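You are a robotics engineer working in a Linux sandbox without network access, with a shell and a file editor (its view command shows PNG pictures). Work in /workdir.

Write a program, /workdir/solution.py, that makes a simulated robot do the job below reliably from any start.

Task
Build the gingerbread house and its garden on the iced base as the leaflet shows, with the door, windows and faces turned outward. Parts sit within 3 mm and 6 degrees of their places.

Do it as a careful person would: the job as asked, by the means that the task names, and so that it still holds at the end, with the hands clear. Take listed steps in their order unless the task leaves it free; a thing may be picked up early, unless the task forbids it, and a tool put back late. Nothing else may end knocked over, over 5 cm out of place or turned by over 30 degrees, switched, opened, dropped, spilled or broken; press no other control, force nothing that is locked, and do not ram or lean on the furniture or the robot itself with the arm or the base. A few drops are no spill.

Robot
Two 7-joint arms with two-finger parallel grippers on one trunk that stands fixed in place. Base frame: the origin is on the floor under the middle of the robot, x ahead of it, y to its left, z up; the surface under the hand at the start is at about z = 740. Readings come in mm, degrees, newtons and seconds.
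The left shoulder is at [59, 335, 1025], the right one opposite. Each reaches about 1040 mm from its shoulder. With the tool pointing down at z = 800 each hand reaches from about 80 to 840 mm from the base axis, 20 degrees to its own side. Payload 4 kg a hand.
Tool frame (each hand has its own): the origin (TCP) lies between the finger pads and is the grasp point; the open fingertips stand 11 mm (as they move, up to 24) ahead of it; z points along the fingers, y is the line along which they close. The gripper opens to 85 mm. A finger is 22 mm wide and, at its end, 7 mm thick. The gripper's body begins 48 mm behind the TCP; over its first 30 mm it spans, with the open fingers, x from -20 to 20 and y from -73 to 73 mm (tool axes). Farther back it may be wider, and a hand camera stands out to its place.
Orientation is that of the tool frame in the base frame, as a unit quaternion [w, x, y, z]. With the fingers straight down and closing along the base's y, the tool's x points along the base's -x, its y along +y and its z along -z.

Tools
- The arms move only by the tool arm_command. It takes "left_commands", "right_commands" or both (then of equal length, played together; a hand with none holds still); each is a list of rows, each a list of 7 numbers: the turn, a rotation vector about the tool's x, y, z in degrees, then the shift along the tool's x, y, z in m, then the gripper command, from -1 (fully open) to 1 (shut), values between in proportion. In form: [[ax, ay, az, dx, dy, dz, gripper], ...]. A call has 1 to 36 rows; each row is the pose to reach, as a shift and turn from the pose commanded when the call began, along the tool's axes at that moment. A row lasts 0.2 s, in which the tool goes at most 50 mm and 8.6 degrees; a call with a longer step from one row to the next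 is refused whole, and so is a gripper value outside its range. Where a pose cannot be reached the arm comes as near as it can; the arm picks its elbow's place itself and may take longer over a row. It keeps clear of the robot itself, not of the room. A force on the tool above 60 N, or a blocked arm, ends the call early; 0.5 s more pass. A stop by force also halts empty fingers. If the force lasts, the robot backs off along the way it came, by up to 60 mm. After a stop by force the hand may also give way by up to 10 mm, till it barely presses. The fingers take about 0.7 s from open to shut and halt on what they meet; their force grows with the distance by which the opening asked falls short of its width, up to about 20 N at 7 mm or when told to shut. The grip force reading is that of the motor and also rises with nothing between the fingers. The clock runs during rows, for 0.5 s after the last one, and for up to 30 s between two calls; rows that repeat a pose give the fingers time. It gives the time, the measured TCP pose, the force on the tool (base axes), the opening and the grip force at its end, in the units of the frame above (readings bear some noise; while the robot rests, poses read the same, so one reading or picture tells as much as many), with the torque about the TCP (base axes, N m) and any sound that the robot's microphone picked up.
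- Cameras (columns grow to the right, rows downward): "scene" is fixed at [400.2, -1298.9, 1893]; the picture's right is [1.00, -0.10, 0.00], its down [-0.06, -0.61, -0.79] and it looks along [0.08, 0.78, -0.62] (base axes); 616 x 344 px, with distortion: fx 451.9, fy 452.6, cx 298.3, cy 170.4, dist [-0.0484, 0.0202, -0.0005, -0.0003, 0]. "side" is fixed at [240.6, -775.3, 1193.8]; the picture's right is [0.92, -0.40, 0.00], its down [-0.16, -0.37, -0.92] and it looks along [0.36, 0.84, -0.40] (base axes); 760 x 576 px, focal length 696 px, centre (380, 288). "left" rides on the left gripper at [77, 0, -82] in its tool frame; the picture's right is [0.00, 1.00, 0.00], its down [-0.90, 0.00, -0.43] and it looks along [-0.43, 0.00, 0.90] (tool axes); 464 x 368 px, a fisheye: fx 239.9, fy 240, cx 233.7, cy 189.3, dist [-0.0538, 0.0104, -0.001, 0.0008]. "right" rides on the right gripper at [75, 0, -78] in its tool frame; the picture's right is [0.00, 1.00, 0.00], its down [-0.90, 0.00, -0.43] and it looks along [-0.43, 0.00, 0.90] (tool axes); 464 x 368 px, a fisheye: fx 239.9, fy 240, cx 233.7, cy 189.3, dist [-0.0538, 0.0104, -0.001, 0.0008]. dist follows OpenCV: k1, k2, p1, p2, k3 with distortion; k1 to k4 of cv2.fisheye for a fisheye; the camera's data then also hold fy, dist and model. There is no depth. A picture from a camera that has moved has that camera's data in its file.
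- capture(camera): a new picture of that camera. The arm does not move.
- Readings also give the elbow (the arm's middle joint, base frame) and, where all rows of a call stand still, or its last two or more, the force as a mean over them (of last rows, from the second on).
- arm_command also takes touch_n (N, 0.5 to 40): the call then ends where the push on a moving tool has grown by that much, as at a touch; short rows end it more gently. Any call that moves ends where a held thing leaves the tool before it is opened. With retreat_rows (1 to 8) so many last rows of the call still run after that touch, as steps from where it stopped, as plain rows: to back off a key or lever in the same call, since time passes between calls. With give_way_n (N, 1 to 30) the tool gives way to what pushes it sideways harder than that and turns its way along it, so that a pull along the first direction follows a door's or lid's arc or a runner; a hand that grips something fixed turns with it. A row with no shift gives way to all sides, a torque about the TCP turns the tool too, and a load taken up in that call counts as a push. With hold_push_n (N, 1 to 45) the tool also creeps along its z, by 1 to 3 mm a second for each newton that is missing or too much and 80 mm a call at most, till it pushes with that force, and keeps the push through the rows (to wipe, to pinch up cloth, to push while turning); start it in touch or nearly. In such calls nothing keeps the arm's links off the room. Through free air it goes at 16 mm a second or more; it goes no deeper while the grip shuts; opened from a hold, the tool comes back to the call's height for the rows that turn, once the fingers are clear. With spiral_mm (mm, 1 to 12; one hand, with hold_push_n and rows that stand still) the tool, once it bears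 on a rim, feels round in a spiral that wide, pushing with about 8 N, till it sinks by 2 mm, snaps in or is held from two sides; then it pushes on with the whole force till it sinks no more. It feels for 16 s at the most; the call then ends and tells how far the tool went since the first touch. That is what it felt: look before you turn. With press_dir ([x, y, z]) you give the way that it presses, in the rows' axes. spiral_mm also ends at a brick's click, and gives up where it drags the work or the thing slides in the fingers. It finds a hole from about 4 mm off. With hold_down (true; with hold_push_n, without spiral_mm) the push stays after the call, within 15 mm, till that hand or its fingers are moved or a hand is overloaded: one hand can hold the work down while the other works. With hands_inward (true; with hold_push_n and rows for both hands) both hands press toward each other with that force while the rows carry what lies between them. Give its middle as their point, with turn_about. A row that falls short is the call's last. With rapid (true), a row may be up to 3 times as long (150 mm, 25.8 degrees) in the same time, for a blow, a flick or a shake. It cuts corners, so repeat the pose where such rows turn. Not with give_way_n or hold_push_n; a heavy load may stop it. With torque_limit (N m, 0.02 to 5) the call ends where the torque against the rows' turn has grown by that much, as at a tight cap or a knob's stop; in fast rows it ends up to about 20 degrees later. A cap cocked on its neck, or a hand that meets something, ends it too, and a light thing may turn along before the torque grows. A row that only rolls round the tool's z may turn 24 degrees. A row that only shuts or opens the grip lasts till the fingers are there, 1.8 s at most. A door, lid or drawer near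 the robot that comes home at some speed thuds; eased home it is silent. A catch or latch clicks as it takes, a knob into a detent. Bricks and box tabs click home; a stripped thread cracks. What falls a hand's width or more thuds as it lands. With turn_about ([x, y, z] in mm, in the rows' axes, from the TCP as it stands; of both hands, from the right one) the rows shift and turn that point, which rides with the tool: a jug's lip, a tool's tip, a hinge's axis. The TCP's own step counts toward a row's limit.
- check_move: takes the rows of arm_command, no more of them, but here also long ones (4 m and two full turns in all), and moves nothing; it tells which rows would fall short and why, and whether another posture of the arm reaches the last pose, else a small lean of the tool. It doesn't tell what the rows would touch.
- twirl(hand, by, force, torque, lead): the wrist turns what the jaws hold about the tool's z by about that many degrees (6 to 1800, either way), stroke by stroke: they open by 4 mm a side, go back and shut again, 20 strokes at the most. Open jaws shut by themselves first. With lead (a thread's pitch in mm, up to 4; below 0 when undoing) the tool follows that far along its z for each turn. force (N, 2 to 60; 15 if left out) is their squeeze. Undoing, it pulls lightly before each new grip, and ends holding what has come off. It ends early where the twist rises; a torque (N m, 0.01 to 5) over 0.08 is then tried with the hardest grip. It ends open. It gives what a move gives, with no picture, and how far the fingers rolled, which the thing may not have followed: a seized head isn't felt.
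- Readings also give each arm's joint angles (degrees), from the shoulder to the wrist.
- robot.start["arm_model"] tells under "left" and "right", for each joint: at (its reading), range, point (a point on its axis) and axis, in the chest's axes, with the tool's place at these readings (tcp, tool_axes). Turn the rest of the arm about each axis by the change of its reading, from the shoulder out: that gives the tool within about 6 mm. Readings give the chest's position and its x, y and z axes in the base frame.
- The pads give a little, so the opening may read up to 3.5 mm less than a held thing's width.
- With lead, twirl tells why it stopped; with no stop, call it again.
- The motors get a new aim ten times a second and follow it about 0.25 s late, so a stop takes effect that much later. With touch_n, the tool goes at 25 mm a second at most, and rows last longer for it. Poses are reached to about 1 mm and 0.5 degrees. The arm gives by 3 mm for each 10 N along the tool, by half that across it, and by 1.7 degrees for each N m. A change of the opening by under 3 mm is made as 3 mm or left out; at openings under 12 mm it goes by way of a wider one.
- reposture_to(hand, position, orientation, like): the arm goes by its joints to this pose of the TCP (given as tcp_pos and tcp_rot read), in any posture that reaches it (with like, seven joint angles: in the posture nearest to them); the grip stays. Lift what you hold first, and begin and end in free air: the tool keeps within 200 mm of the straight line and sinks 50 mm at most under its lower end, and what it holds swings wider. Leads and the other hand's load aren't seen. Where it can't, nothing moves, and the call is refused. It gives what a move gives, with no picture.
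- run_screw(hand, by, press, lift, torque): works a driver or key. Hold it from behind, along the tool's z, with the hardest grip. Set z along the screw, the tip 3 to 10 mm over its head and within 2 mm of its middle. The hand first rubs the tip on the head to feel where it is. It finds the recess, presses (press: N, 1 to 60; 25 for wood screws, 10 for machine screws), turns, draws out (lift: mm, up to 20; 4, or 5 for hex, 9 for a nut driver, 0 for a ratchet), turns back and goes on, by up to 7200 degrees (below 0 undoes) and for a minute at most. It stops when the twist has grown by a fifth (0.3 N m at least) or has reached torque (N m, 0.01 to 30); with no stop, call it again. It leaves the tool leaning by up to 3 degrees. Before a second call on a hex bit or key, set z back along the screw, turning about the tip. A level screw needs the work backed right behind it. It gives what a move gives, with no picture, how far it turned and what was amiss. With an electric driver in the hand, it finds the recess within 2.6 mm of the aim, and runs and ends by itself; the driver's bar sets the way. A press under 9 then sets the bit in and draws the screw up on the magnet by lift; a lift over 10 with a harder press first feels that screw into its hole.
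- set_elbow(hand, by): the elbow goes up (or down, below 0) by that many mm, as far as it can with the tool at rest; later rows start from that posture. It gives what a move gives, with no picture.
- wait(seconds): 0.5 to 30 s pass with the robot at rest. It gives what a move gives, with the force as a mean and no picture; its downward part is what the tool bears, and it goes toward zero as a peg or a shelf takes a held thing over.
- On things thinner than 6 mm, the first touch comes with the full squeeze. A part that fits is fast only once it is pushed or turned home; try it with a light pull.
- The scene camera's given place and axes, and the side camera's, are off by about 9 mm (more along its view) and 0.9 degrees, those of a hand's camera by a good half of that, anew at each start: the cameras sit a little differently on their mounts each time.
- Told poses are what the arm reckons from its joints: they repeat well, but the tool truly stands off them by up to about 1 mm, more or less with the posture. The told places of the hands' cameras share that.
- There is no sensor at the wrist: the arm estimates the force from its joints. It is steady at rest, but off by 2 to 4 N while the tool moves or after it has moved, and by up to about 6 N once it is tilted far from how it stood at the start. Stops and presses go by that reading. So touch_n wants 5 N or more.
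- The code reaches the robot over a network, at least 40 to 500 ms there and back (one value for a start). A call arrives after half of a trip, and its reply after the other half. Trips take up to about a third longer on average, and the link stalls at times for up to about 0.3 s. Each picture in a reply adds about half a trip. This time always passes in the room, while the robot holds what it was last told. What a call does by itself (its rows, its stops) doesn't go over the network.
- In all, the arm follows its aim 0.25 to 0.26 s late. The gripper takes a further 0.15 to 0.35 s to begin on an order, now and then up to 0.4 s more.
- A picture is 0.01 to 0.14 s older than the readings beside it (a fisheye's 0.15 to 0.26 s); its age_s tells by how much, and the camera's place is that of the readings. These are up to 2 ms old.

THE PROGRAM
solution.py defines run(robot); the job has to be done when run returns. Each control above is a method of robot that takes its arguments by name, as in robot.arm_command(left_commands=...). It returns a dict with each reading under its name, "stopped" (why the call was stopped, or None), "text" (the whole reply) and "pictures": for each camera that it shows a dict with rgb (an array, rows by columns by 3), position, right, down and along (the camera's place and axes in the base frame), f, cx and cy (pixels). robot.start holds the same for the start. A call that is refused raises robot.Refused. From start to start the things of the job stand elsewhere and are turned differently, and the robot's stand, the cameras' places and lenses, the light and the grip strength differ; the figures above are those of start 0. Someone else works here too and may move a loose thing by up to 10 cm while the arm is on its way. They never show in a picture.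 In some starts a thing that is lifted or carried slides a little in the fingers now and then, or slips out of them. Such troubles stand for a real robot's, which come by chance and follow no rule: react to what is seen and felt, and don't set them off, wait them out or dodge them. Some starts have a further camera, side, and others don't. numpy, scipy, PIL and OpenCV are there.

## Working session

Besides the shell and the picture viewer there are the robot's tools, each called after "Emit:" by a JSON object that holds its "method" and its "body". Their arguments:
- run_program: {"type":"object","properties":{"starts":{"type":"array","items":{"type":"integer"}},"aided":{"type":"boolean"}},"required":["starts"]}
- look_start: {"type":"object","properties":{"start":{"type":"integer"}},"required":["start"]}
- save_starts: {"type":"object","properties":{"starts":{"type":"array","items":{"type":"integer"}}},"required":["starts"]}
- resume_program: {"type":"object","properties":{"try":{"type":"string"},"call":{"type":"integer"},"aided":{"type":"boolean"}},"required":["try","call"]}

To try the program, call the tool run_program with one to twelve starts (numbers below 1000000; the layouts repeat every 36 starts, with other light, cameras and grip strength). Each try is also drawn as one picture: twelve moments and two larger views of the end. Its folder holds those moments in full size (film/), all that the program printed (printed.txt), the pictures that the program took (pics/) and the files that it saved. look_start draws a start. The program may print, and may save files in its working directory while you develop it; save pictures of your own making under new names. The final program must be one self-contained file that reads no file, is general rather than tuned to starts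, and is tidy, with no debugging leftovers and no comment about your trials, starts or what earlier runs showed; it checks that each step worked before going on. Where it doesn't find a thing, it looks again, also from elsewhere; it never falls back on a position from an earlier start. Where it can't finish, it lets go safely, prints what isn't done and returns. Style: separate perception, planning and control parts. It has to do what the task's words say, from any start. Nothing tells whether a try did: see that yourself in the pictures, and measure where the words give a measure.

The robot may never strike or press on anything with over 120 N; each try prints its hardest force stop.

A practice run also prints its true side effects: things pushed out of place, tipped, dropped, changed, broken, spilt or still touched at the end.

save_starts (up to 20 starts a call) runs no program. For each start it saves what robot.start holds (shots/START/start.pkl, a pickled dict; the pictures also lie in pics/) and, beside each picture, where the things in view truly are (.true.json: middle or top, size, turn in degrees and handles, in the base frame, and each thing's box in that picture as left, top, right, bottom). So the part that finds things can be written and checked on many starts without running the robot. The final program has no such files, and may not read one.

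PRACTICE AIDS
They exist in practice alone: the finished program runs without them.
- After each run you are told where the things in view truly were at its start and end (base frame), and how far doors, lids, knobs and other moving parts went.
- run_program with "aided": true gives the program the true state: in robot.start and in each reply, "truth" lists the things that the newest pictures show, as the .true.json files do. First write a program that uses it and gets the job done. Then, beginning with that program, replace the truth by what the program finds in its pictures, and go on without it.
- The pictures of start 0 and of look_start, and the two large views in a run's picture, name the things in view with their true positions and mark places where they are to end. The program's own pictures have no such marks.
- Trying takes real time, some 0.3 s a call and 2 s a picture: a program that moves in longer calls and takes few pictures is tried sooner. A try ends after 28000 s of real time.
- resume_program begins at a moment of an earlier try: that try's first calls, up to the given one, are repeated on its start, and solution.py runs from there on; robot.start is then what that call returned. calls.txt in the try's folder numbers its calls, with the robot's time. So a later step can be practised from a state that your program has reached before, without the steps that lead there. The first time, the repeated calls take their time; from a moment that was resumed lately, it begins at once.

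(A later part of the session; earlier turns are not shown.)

View /workdir/v/a.png

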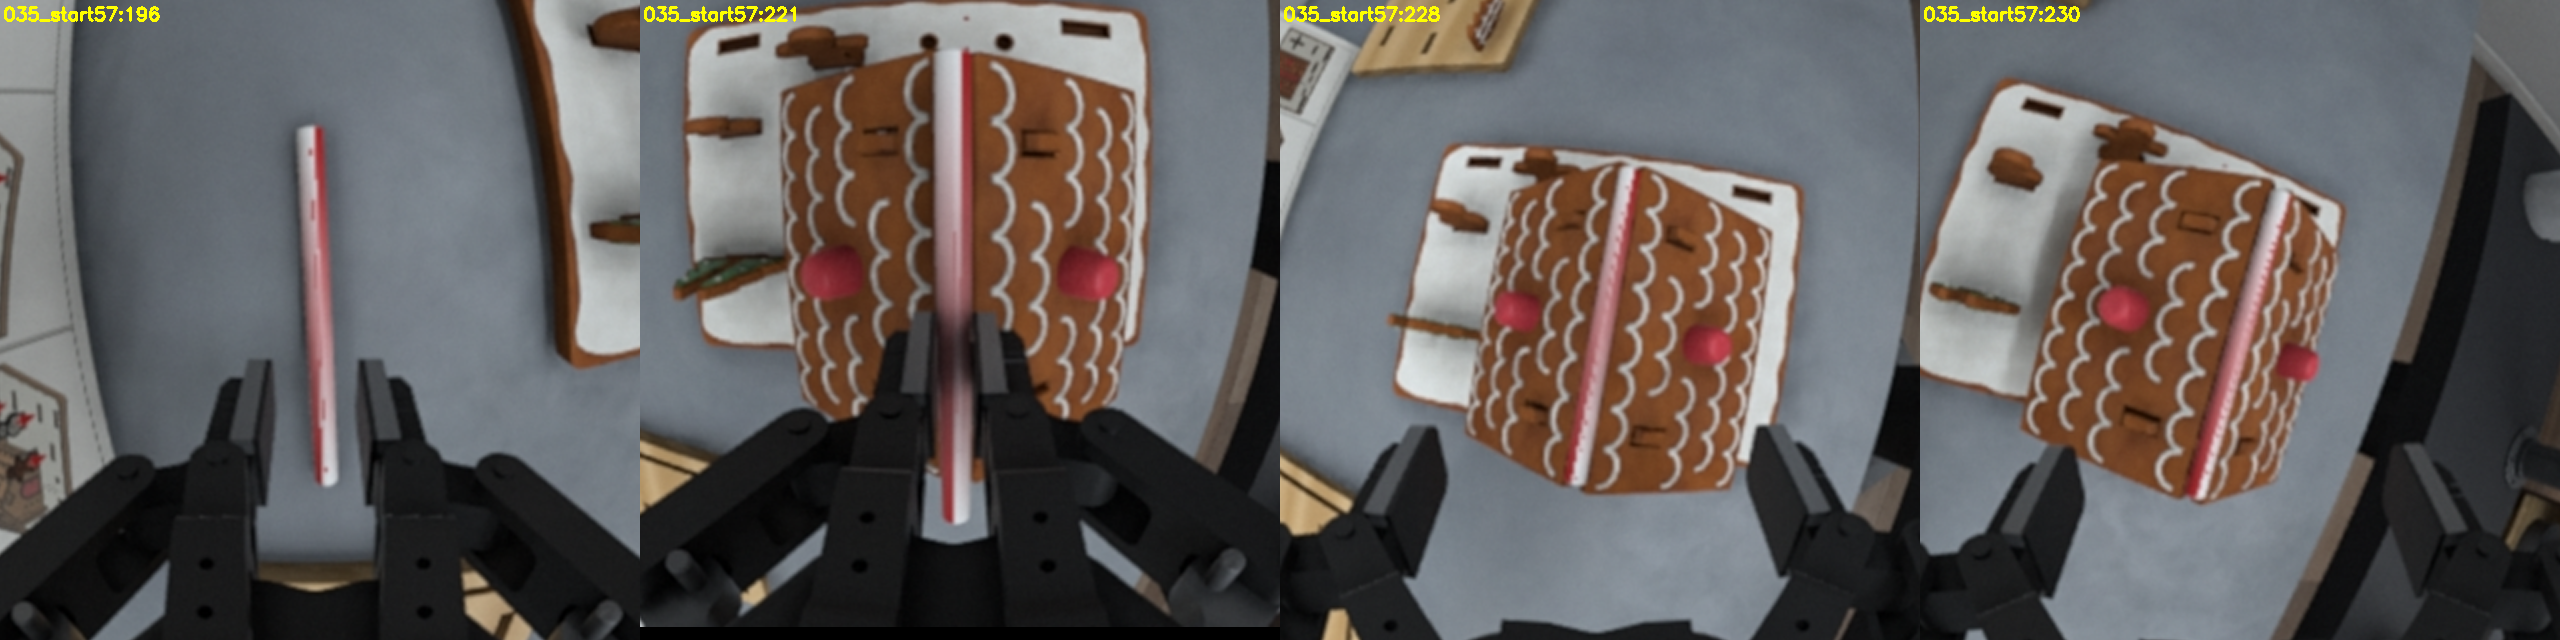

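```bash
cd /workdir && ls && wc -l src/*.py && cat src/1_geometry.py src/2_kit.py && cat /tmp/ed3.py
```

```text
dev
log.txt
mont.py
pics
runs
shots
sol.py
solution.py
src
src_old1
src_old2
start0
tab.py
v
  269 src/1_geometry.py
  168 src/2_kit.py
  474 src/3_perception.py
  388 src/4_planning.py
  119 src/5_control.py
  237 src/6_job.py
 1655 total
"""Builds the gingerbread house and its garden on the iced base, as the leaflet shows.

Lengths are in mm, angles in degrees, poses are 4 x 4 matrices. The parts of this file:
geometry, the kit, perception, planning, control and the job itself.
"""
import functools
import itertools
import math

import cv2
import numpy as np
from scipy.spatial.transform import Rotation

# =====================================================================================
# Geometry
# =====================================================================================

UP = np.array([0.0, 0.0, 1.0])
inverse = np.linalg.inv
norm = np.linalg.norm


def unit(v):
    v = np.asarray(v, float)
    return v / np.maximum(norm(v, axis=-1, keepdims=True), 1e-9)


def dot(a, b):
    return (a * b).sum(-1)


def make_pose(rotation, position):
    pose = np.eye(4)
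    pose[:3, :3], pose[:3, 3] = rotation, position
    return pose


def frame(x=0.0, y=0.0, z=0.0, rx=0.0, ry=0.0, rz=0.0):
    """A pose from turns about the fixed x, y and z axes, followed by a shift."""
    (cx, sx), (cy, sy), (cz, sz) = ((math.cos(math.radians(a)), math.sin(math.radians(a))) for a in (rx, ry, rz))
    return np.array([[cz * cy, cz * sy * sx - sz * cx, cz * sy * cx + sz * sx, x],
                     [sz * cy, sz * sy * sx + cz * cx, sz * sy * cx - cz * sx, y],
                     [-sy, cy * sx, cy * cx, z], [0.0, 0.0, 0.0, 1.0]])


def from_step(step):
    """A pose from six numbers: a shift and a rotation vector."""
    return make_pose(Rotation.from_rotvec(step[3:], degrees=True).as_matrix(), step[:3])


def to_step(pose):
    return np.r_[pose[:3, 3], Rotation.from_matrix(pose[:3, :3]).as_rotvec(degrees=True)]


def apply(pose, points):
    return np.asarray(points, float) @ pose[:3, :3].T + pose[:3, 3]


def shifted(pose, shift):
    return make_pose(pose[:3, :3], pose[:3, 3] + shift)


def turned(pose, rotation_vector, point):
    """The pose after a turn about an axis through a point, both in the outer frame."""
    turn = Rotation.from_rotvec(rotation_vector, degrees=True).as_matrix()
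    return make_pose(turn, point - turn @ point) @ pose


def gap(a, b):
    """The distance and the angle between two poses."""
    step = to_step(inverse(a) @ b)
    return norm(step[:3]), norm(step[3:])


def even_steps(poses, shift, turn):
    """Poses along a path, its first left out, each at most a shift and a turn from the one before."""
    steps = [to_step(inverse(a) @ b) for a, b in zip(poses, poses[1:])]
    done = np.cumsum([0] + [max(norm(step[:3]) / shift, norm(step[3:]) / turn, 1e-6) for step in steps])
    stations = np.interp(np.linspace(0, done[-1], math.ceil(done[-1]) + 1)[1:-1], done, range(len(done)))
    return [poses[int(s)] @ from_step(steps[int(s)] * (s % 1)) for s in stations] + poses[-1:]


def heading(pose):
    return math.degrees(math.atan2(pose[1, 0], pose[0, 0]))


def slant(pose):
    return math.degrees(math.acos(min(1.0, pose[2, 2])))


def level(pose):
    return frame(*pose[:3, 3], rz=heading(pose))


def direction(angle):
    return np.array([math.cos(math.radians(angle)), math.sin(math.radians(angle)), 0.0])


def along_line(point, line):
    """The pose at a point whose x runs along a line and whose y is level."""
    y = unit(np.cross(UP, line))
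    return make_pose(np.c_[unit(line), y, np.cross(unit(line), y)], point)


def smooth(share):
    share = min(max(share, 0.0), 1.0)
    return share * share * (3 - 2 * share)


def arc(x, y, radius, start, stop, count):
    return [(x, y) + radius * direction(a)[:2] for a in np.linspace(start, stop, count)]


def circle(x, y, radius, count=16):
    return arc(x, y, radius, 0, 360, count + 1)[:-1]


def rectangle(x, y, width, depth):
    return [(x + i * width / 2, y + j * depth / 2) for i, j in ((-1, -1), (1, -1), (1, 1), (-1, 1))]


def mirrored(half):
    """A whole outline from its right half, which runs from the bottom to the top."""
    return list(half) + [(-x, y) for x, y in reversed(half) if abs(x) > 1e-6]


def spread(length, spacing):
    """Evenly spaced fractions of a length, clear of both ends."""
    count = max(1, round(length / spacing))
    return (np.arange(count) + 0.5) / count


# Colour classes, as bits
BROWN, TAN, GREY, WHITE, RED, GREEN, DARK = (1 << k for k in range(7))
PALE = GREY | WHITE
ANY = BROWN | TAN | PALE | RED | GREEN

# Kinds of feature: the outline against the background, an edge on a face, a thin line on a face
OUTLINE, EDGE, LINE = range(3)


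class Features:
    """Points on a model where a picture shows a change of colour.

    Each has five vectors (point, tangent, outward direction, the normals of the two faces that
    meet there) and three numbers (kind, colours inside, colours outside).
    """

    def __init__(self, vectors=(), codes=()):
        self.vectors = np.array(vectors, float).reshape(-1, 5, 3)
        self.codes = np.array(codes, int).reshape(-1, 3)

    def __add__(self, other):
        return Features(np.r_[self.vectors, other.vectors], np.r_[self.codes, other.codes])

    def __getitem__(self, chosen):
        return Features(self.vectors[chosen], self.codes[chosen])

    def __len__(self):
        return len(self.codes)

    def moved(self, pose):
        vectors = self.vectors @ pose[:3, :3].T
        vectors[:, 0] += pose[:3, 3]
        return Features(vectors, self.codes)


def marks(points, height, kind, inside, outside, closed=False, spacing=4.0):
    """Features along a line on a face that looks along z; its inside lies on the left."""
    points = [np.array([x, y, height]) for x, y in points]
    vectors = []
    for a, b in zip(points, points[1:] + points[:1] * closed):
        tangent = unit(b - a)
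        vectors += [(a + (b - a) * f, tangent, np.cross(tangent, UP), UP, UP) for f in spread(norm(b - a), spacing)]
    return Features(vectors, [(kind, inside, outside)] * len(vectors))


class Prism:
    """A counter-clockwise polygon drawn out along its z, set into a model by a pose."""

    def __init__(self, outline, low, high, colour, place=np.eye(4)):
        self.corners = np.array(outline, float)
        self.sides = np.roll(self.corners, -1, axis=0) - self.corners
        self.low, self.high, self.colour, self.place = low, high, colour, place
        self.bounds = np.array([np.r_[self.corners.min(0), low], np.r_[self.corners.max(0), high]])

    def features(self, spacing, outside, caps=True):
        vectors = []
        tangents = unit(np.c_[self.sides, np.zeros(len(self.sides))])
        normals = np.cross(tangents, UP)
        for k, (corner, side) in enumerate(zip(self.corners, self.sides)):
            for z, cap in ((self.low, -UP), (self.high, UP)) * caps:
                vectors += [(np.r_[corner + side * f, z], tangents[k], normals[k] + cap, normals[k], cap)
                            for f in spread(norm(side), spacing)]
            if np.cross(tangents[k - 1], tangents[k])[2] > 0.01:
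                length = self.high - self.low
                vectors += [(np.r_[corner, self.low + length * f], UP, normals[k - 1] + normals[k],
                             normals[k - 1], normals[k]) for f in spread(length, min(spacing, length / 3))]
        return Features(vectors, [(OUTLINE, self.colour, outside)] * len(vectors)).moved(self.place)

    def cloud(self):
        """Points on the surface, for collision checks."""
        contour = self.corners.astype(np.float32)
        flat = [c + s * f for c, s in zip(self.corners, self.sides) for f in np.r_[0, spread(norm(s), 10)]]
        flat = [p for k, p in enumerate(flat) if k == 0 or norm(p - flat[k - 1]) > 1]
        grid = itertools.product(*(np.arange(a + 7, b, 14.0) for a, b in self.bounds.T[:2]))
        flat += [p for p in grid if cv2.pointPolygonTest(contour, p, False) > 0]
        heights = np.linspace(self.low, self.high, 2 + int((self.high - self.low) / 19))
        return apply(self.place, [(x, y, z) for x, y in flat for z in heights])

    def entry(self, pose, origin, rays):
        """How many ray lengths from the origin each ray enters the prism (infinite for a miss)."""
        back = inverse(pose @ self.place)
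        start, rays = apply(back, origin), rays @ back[:3, :3].T + 1e-9
        limits = (self.bounds[:, None] - start) / rays
        first, last = limits.min(0), limits.max(0)
        near = (first.max(1) < last.min(1)) & (last.min(1) > 0)
        result = np.full(len(rays), np.inf)
        if near.any():
            ray, first, last = rays[near, None], first[near, 2:], last[near, 2:]
            to = self.corners - start[:2]
            cross = ray[..., 0] * self.sides[:, 1] - ray[..., 1] * self.sides[:, 0] + 1e-15
            at = (to[:, 0] * self.sides[:, 1] - to[:, 1] * self.sides[:, 0]) / cross
            along = (to[:, 0] * ray[..., 1] - to[:, 1] * ray[..., 0]) / cross
            crossed = (along >= 0) & (along < 1) & (at > first)
            through_side = np.where(crossed & (at < last), at, np.inf).min(1)
            result[near] = np.where(crossed.sum(1) % 2 == 1, first[:, 0], through_side)
        return result


def first_hits(solids, origin, rays):
    """Where each ray first meets one of the solids (pairs of a prism and a pose), and its colour (0 for a miss)."""
    entries = np.array([solid.entry(pose, origin, rays) for solid, pose in solids])
    colours = np.array([solid.colour for solid, _ in solids])
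    return entries.min(0), colours[entries.argmin(0)] * np.isfinite(entries.min(0))


def solids_of(things):
    return [(solid, thing.pose) for thing in things for solid in thing.model.solids]


class Model:
    """The shape and the look of one kind of thing."""

    def __init__(self, solids, features):
        self.solids, self.features = solids, features
        self.cloud = np.vstack([solid.cloud() for solid in solids])
        self.bounds = np.array([self.cloud.min(0), self.cloud.max(0)])
        self.middle = self.bounds.mean(0)


class Thing:
    """A thing in the room. It moves with its parent: a rack, the base or a hand."""

    def __init__(self, name, model, local, parent=None):
        self.name, self.model, self.local, self.parent = name, model, local, parent

    @property
    def pose(self):
        return self.local if self.parent is None else self.parent.pose @ self.local

    def put(self, pose, parent):
        self.parent = parent
        self.local = pose if parent is None else inverse(parent.pose) @ pose

    def correct(self, change):
        self.put(change @ self.pose, self.parent)


# =====================================================================================
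# The kit and the gripper
# =====================================================================================

TABLE_Z = 740.0
BASE_SIZE, RACK_SIZE, ROOF_SIZE = (300.0, 220.0, 16.0), (200.0, 190.0, 18.0), (104.0, 160.0, 7.0)
LEAFLET_FOOT = (380.0, 50.0, 0.0)
STICK_LENGTH, STICK_RADIUS = 150.0, 5.0
TAB_DEPTH = 12.0
APEX, PITCH = 121.6, 40.0
STANDING = frame(rx=90)     # a standing cookie: x across, z up, its iced face toward -y


def tab(half):
    return [(half - 1.5, -TAB_DEPTH), (half, 1.5 - TAB_DEPTH), (half, 0)]


def on_slope(down, out):
    c, s = direction(PITCH)[:2]
    return down * c + out * s, APEX - down * s + out * c


def cookie(half_outline, icing=Features(), colour=BROWN):
    plate = Prism(mirrored(half_outline), -3.5, 3.5, colour, STANDING)
    return Model([plate], plate.features(3.0, ANY & ~colour & ~RED) + icing.moved(STANDING))


def piping(lines, height):
    return sum((marks(line, height, LINE, PALE, BROWN) for line in lines), Features())


def slab(size, colour):
    """A board with rounded corners and its origin in the middle of its top."""
    x, y, radius = size[0] / 2 - 5, size[1] / 2 - 5, 5
    return Prism(mirrored(arc(x, -y, radius, -90, 0, 3) + arc(x, y, radius, 0, 90, 3)), -size[2], 0, colour)


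def rod(start, end, radius, colour):
    axis = unit(np.subtract(end, start))
    side = unit(np.cross([0.3, 1.0, 0.1], axis))
    place = make_pose(np.c_[side, np.cross(axis, side), axis], start)
    return Prism(circle(0, 0, radius, 12), 0, norm(np.subtract(end, start)), colour, place)


def make_base():
    """The base, and a model of its slots alone."""
    slots = [(HOUSE_X, y, 63.4) for y in GABLE_Y] + [(x, y, 31.2) for x, y in GARDEN_SLOTS.values()]
    outlines = [rectangle(x, y, length, 10.3) for x, y, length in slots]
    outlines += [circle(x, CANE_Y, 5.55, 12) for x in CANE_X]
    cake, icing = slab(BASE_SIZE, BROWN), Prism(rectangle(0, 0, BASE_SIZE[0] - 12, BASE_SIZE[1] - 12), -1, 0.05, WHITE)
    rim, edges = cake.features(7.0, PALE), sum((marks(o, 0, EDGE, BROWN, PALE, True, 3.5) for o in outlines), Features())
    return Model([cake, icing], edges + rim[rim.vectors[:, 0, 2] < -1]), Model([icing], edges)


def make_leaflet():
    """It leans back toward +y. The origin is the middle of the strip of table under its foot."""
    width, depth = LEAFLET_FOOT[:2]
    sheet = Prism(rectangle(0, 150, width, 300), -0.2, 0, WHITE, frame(y=-depth / 2, rx=58.5))
    foot = marks([(-width / 2, 110), (-width / 2, 0), (width / 2, 0), (width / 2, 110)], 0, EDGE, PALE, GREY, spacing=5.0)
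    return Model([sheet], foot.moved(sheet.place))


def make_rack():
    board = slab(RACK_SIZE, TAN)
    return Model([board], board.features(7.0, PALE))


def make_roof():
    """Origin under the knob; x runs from the ridge to the eave and y along the ridge."""
    plate = Prism(rectangle(0, 0, *ROOF_SIZE[:2]), 0, 7, BROWN)
    knob = Prism(circle(0, 0, 9.6), 7, 24, RED)
    rows = {-46: range(-7, 8, 2), -26: (-2, 0, 2), -6: (-7, -5, -3, 3, 5, 7), 16.5: range(-6, 7, 2), 38: range(-7, 8, 2)}
    scallops = [arc(x, 9.5 * k, 9.5, -60, 60, 4) for x, places in rows.items() for k in places]
    holes = [marks(rectangle(-21, y, 20.2, 9.2), 7, EDGE, PALE, BROWN, True) for y in (-50, 50)]
    features = plate.features(6.0, PALE | TAN) + knob.features(6.0, BROWN, False) + piping(scallops, 7.6)
    return Model([plate, knob], sum(holes, features))


def make_cane():
    """Origin where the stem enters its hole; the hook points along x."""
    path = [(0, -TAB_DEPTH)] + arc(11, 50, 11, 180, 0, 5) + [(22, 44.5)]
    rods = [rod((a[0], 0, a[1]), (b[0], 0, b[1]), 4.0, RED) for a, b in zip(path, path[1:])]
    return Model(rods, sum((r.features(2.0, ANY & ~RED, False) for r in rods), Features()))


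def make_stick():
    """Origin in its middle; it lies along x."""
    body = rod((-STICK_LENGTH / 2, 0, 0), (STICK_LENGTH / 2, 0, 0), STICK_RADIUS, RED)
    return Model([body], body.features(4.0, PALE | BROWN | TAN))


# Where the parts go, in the frame of the base, whose garden lies toward -y
HOUSE_X, GABLE_Y = -28.6, (-15.0, 85.0)
CANE_X, CANE_Y = (-56.6, -12.6), -80.0
GARDEN_SLOTS = {"gingerbread man": (41.4, -72.0), "snowman": (106.4, -35.0), "forked tree": (106.4, 50.0),
                "left fence": (-106.6, -92.0), "right fence": (109.4, -92.0)}

GABLE_OUTLINE = (tab(30) + [(66, 0), (66, 66.2), (55.7, 74.8), (54.35, 72), (54.35, 36), (45.65, 36), (45.65, 72),
                            (44.2, 76), (44.2, 84.5)]
                 + [on_slope(*p) for p in ((40, 0), (40, 9), (38, 12), (24, 12), (22, 9), (22, 0), (0, 0))])
TREE_SIDE = [(33, 0), (33, 13), (17.5, 35), (26, 35), (13.5, 57), (20.5, 57)]
WINDOW_BARS = [line for s in (-1, 1) for k in (-1, 0, 1)
               for line in ([(21 * s + 12 * k, 22), (21 * s + 12 * k, 46)], [(11 * s, 34 + 14 * k), (31 * s, 34 + 14 * k)])]
FENCE_BARS = [[(x, 4), (x, 26)] for x in (-25.5, -8.5, 8.5, 25.5)] + [[(-29, z), (29, z)] for z in (9.5, 19.5)]

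BASE, SLOTS = make_base()
LEAFLET = make_leaflet()
RACK = make_rack()
ROOF = make_roof()
CANE = make_cane()
STICK = make_stick()
DOOR_GABLE = cookie(GABLE_OUTLINE, marks([(15, 7)] + arc(0, 35.5, 15, 0, 180, 9) + [(-15, 7)], 4, EDGE, RED, ANY & ~RED))
WINDOW_GABLE = cookie(GABLE_OUTLINE)
WALL = cookie([(43.7, 0), (45.65, 3), (45.65, 38), (54.35, 38), (54.35, 3), (56.3, 0), (68, 0), (68, 74)],
              piping(WINDOW_BARS, 4))
FENCE = cookie(tab(14) + [(34, 0), (34, 25.5), (25.5, 35), (17, 25.5), (8.5, 35), (0, 25.5)], piping(FENCE_BARS, 4))
MAN = cookie(tab(14) + [(17.3, 6), (16, 11), (10.7, 19.5), (10.7, 34)] + arc(19, 40, 6, -90, 90, 5)
             + arc(0, 57, 12, -66, 90, 7))
SNOWMAN = cookie(tab(14) + arc(0, 17, 20, -45, 66, 7) + arc(0, 46, 13, -45, 90, 6),
                 marks(arc(0, 17, 18.3, -45, 225, 16), 3.8, EDGE, PALE, BROWN | TAN))
FORKED_TREE = cookie(tab(14) + TREE_SIDE + [(10.5, 76), (5.8, 76), (4.35, 73), (4.35, 40)], colour=BROWN | GREEN)
POINTED_TREE = cookie([(0, 42), (4.35, 42), (4.35, 3), (5.8, 0)] + TREE_SIDE + [(0, 96)], colour=BROWN | GREEN)

# What stands in each rack: name, model and pose in the rack's frame, whose front lies toward -y
RACK_CONTENTS = {
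    "wall rack": [("window gable", WINDOW_GABLE, frame(-12.5, 72)), ("door gable", DOOR_GABLE, frame(-12.5, 24)),
                  ("rear wall", WALL, frame(-12.5, -24, -TAB_DEPTH)), ("front wall", WALL, frame(-12.5, -72, -TAB_DEPTH))],
    "garden rack": [("forked tree", FORKED_TREE, frame(-52, 65)), ("pointed tree", POINTED_TREE, frame(52, 65, -TAB_DEPTH)),
                    ("gingerbread man", MAN, frame(-70, 0)), ("snowman", SNOWMAN, frame(4, 0)),
                    ("first fence", FENCE, frame(-52, -65)), ("second fence", FENCE, frame(52, -65)),
                    ("front cane", CANE, frame(72.4, -20, ry=4)), ("rear cane", CANE, frame(72.4, 20, ry=4))]}


def on_table(model, pose):
    """The pose in which a thing rests level on the table there."""
    return frame(*pose[:2, 3], TABLE_Z - model.bounds[0, 2], rz=heading(pose))


CAMERA = np.array([76.0, 0.0, -80.0])       # in the tool frame


def fingertip(opening):
    """How far the fingertips stand ahead of the TCP."""
    return math.sqrt(57.0 ** 2 - (opening / 2 - 5) ** 2) - 32.6


def finger_boxes(opening):
    """Boxes (lowest and highest corner, in the tool frame) around the fingers and their links."""
    h, t = opening / 2, fingertip(opening)
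    finger = [(11, h, h + 7.5, t - 38, t), (11, h, h + 14, t - 43, t - 6), (14, h, min(h + 33, 74), t - 54, t - 42),
              (17, min(h, 15), min(h + 46, 74), t - 70, t - 54)]
    boxes = [((-x, a, z0), (x, b, z1)) for x, y0, y1, z0, z1 in finger for a, b in ((y0, y1), (-y1, -y0))]
    span = 66 + opening / 10
    return np.array(boxes + [((-20, -span, -88), (20, span, -46))])


def hand_boxes(opening):
    """The fingers, the gripper's body, the cameras and the wrist."""
    rest = [((-57, -45, -190), (39, 45, -78)), ((39, -18, -125), (101, 18, -79)),
            ((39, -48, -190), (86, 48, -120)), ((-48, -48, -360), (48, 48, -190))]
    return np.r_[finger_boxes(opening), rest]


@functools.cache
def hand_model(opening):
    return Model([Prism(rectangle(*(a + b)[:2] / 2, *(b - a)[:2]), a[2], b[2], DARK) for a, b in hand_boxes(opening)], Features())


import sys; sys.path.insert(0,'/workdir')
from dev.ed import sub
sub(2,'''HOUSE_X, GABLE_Y = -28.6, (-15.0, 85.0)
CANE_X, CANE_Y = (-56.6, -12.6), -80.0
GARDEN_SLOTS = {"gingerbread man": (41.4, -72.0), "snowman": (106.4, -35.0), "forked tree": (106.4, 50.0),
                "left fence": (-106.6, -92.0), "right fence": (109.4, -92.0)}''','''HOUSE_X, GABLE_Y = -30.0, (-15.0, 85.0)
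CANE_X, CANE_Y = (-58.0, -14.0), -80.0
GARDEN_SLOTS = {"gingerbread man": (40.0, -72.0), "snowman": (105.0, -35.0), "forked tree": (105.0, 50.0),
                "left fence": (-108.0, -92.0), "right fence": (108.0, -92.0)}''')
```

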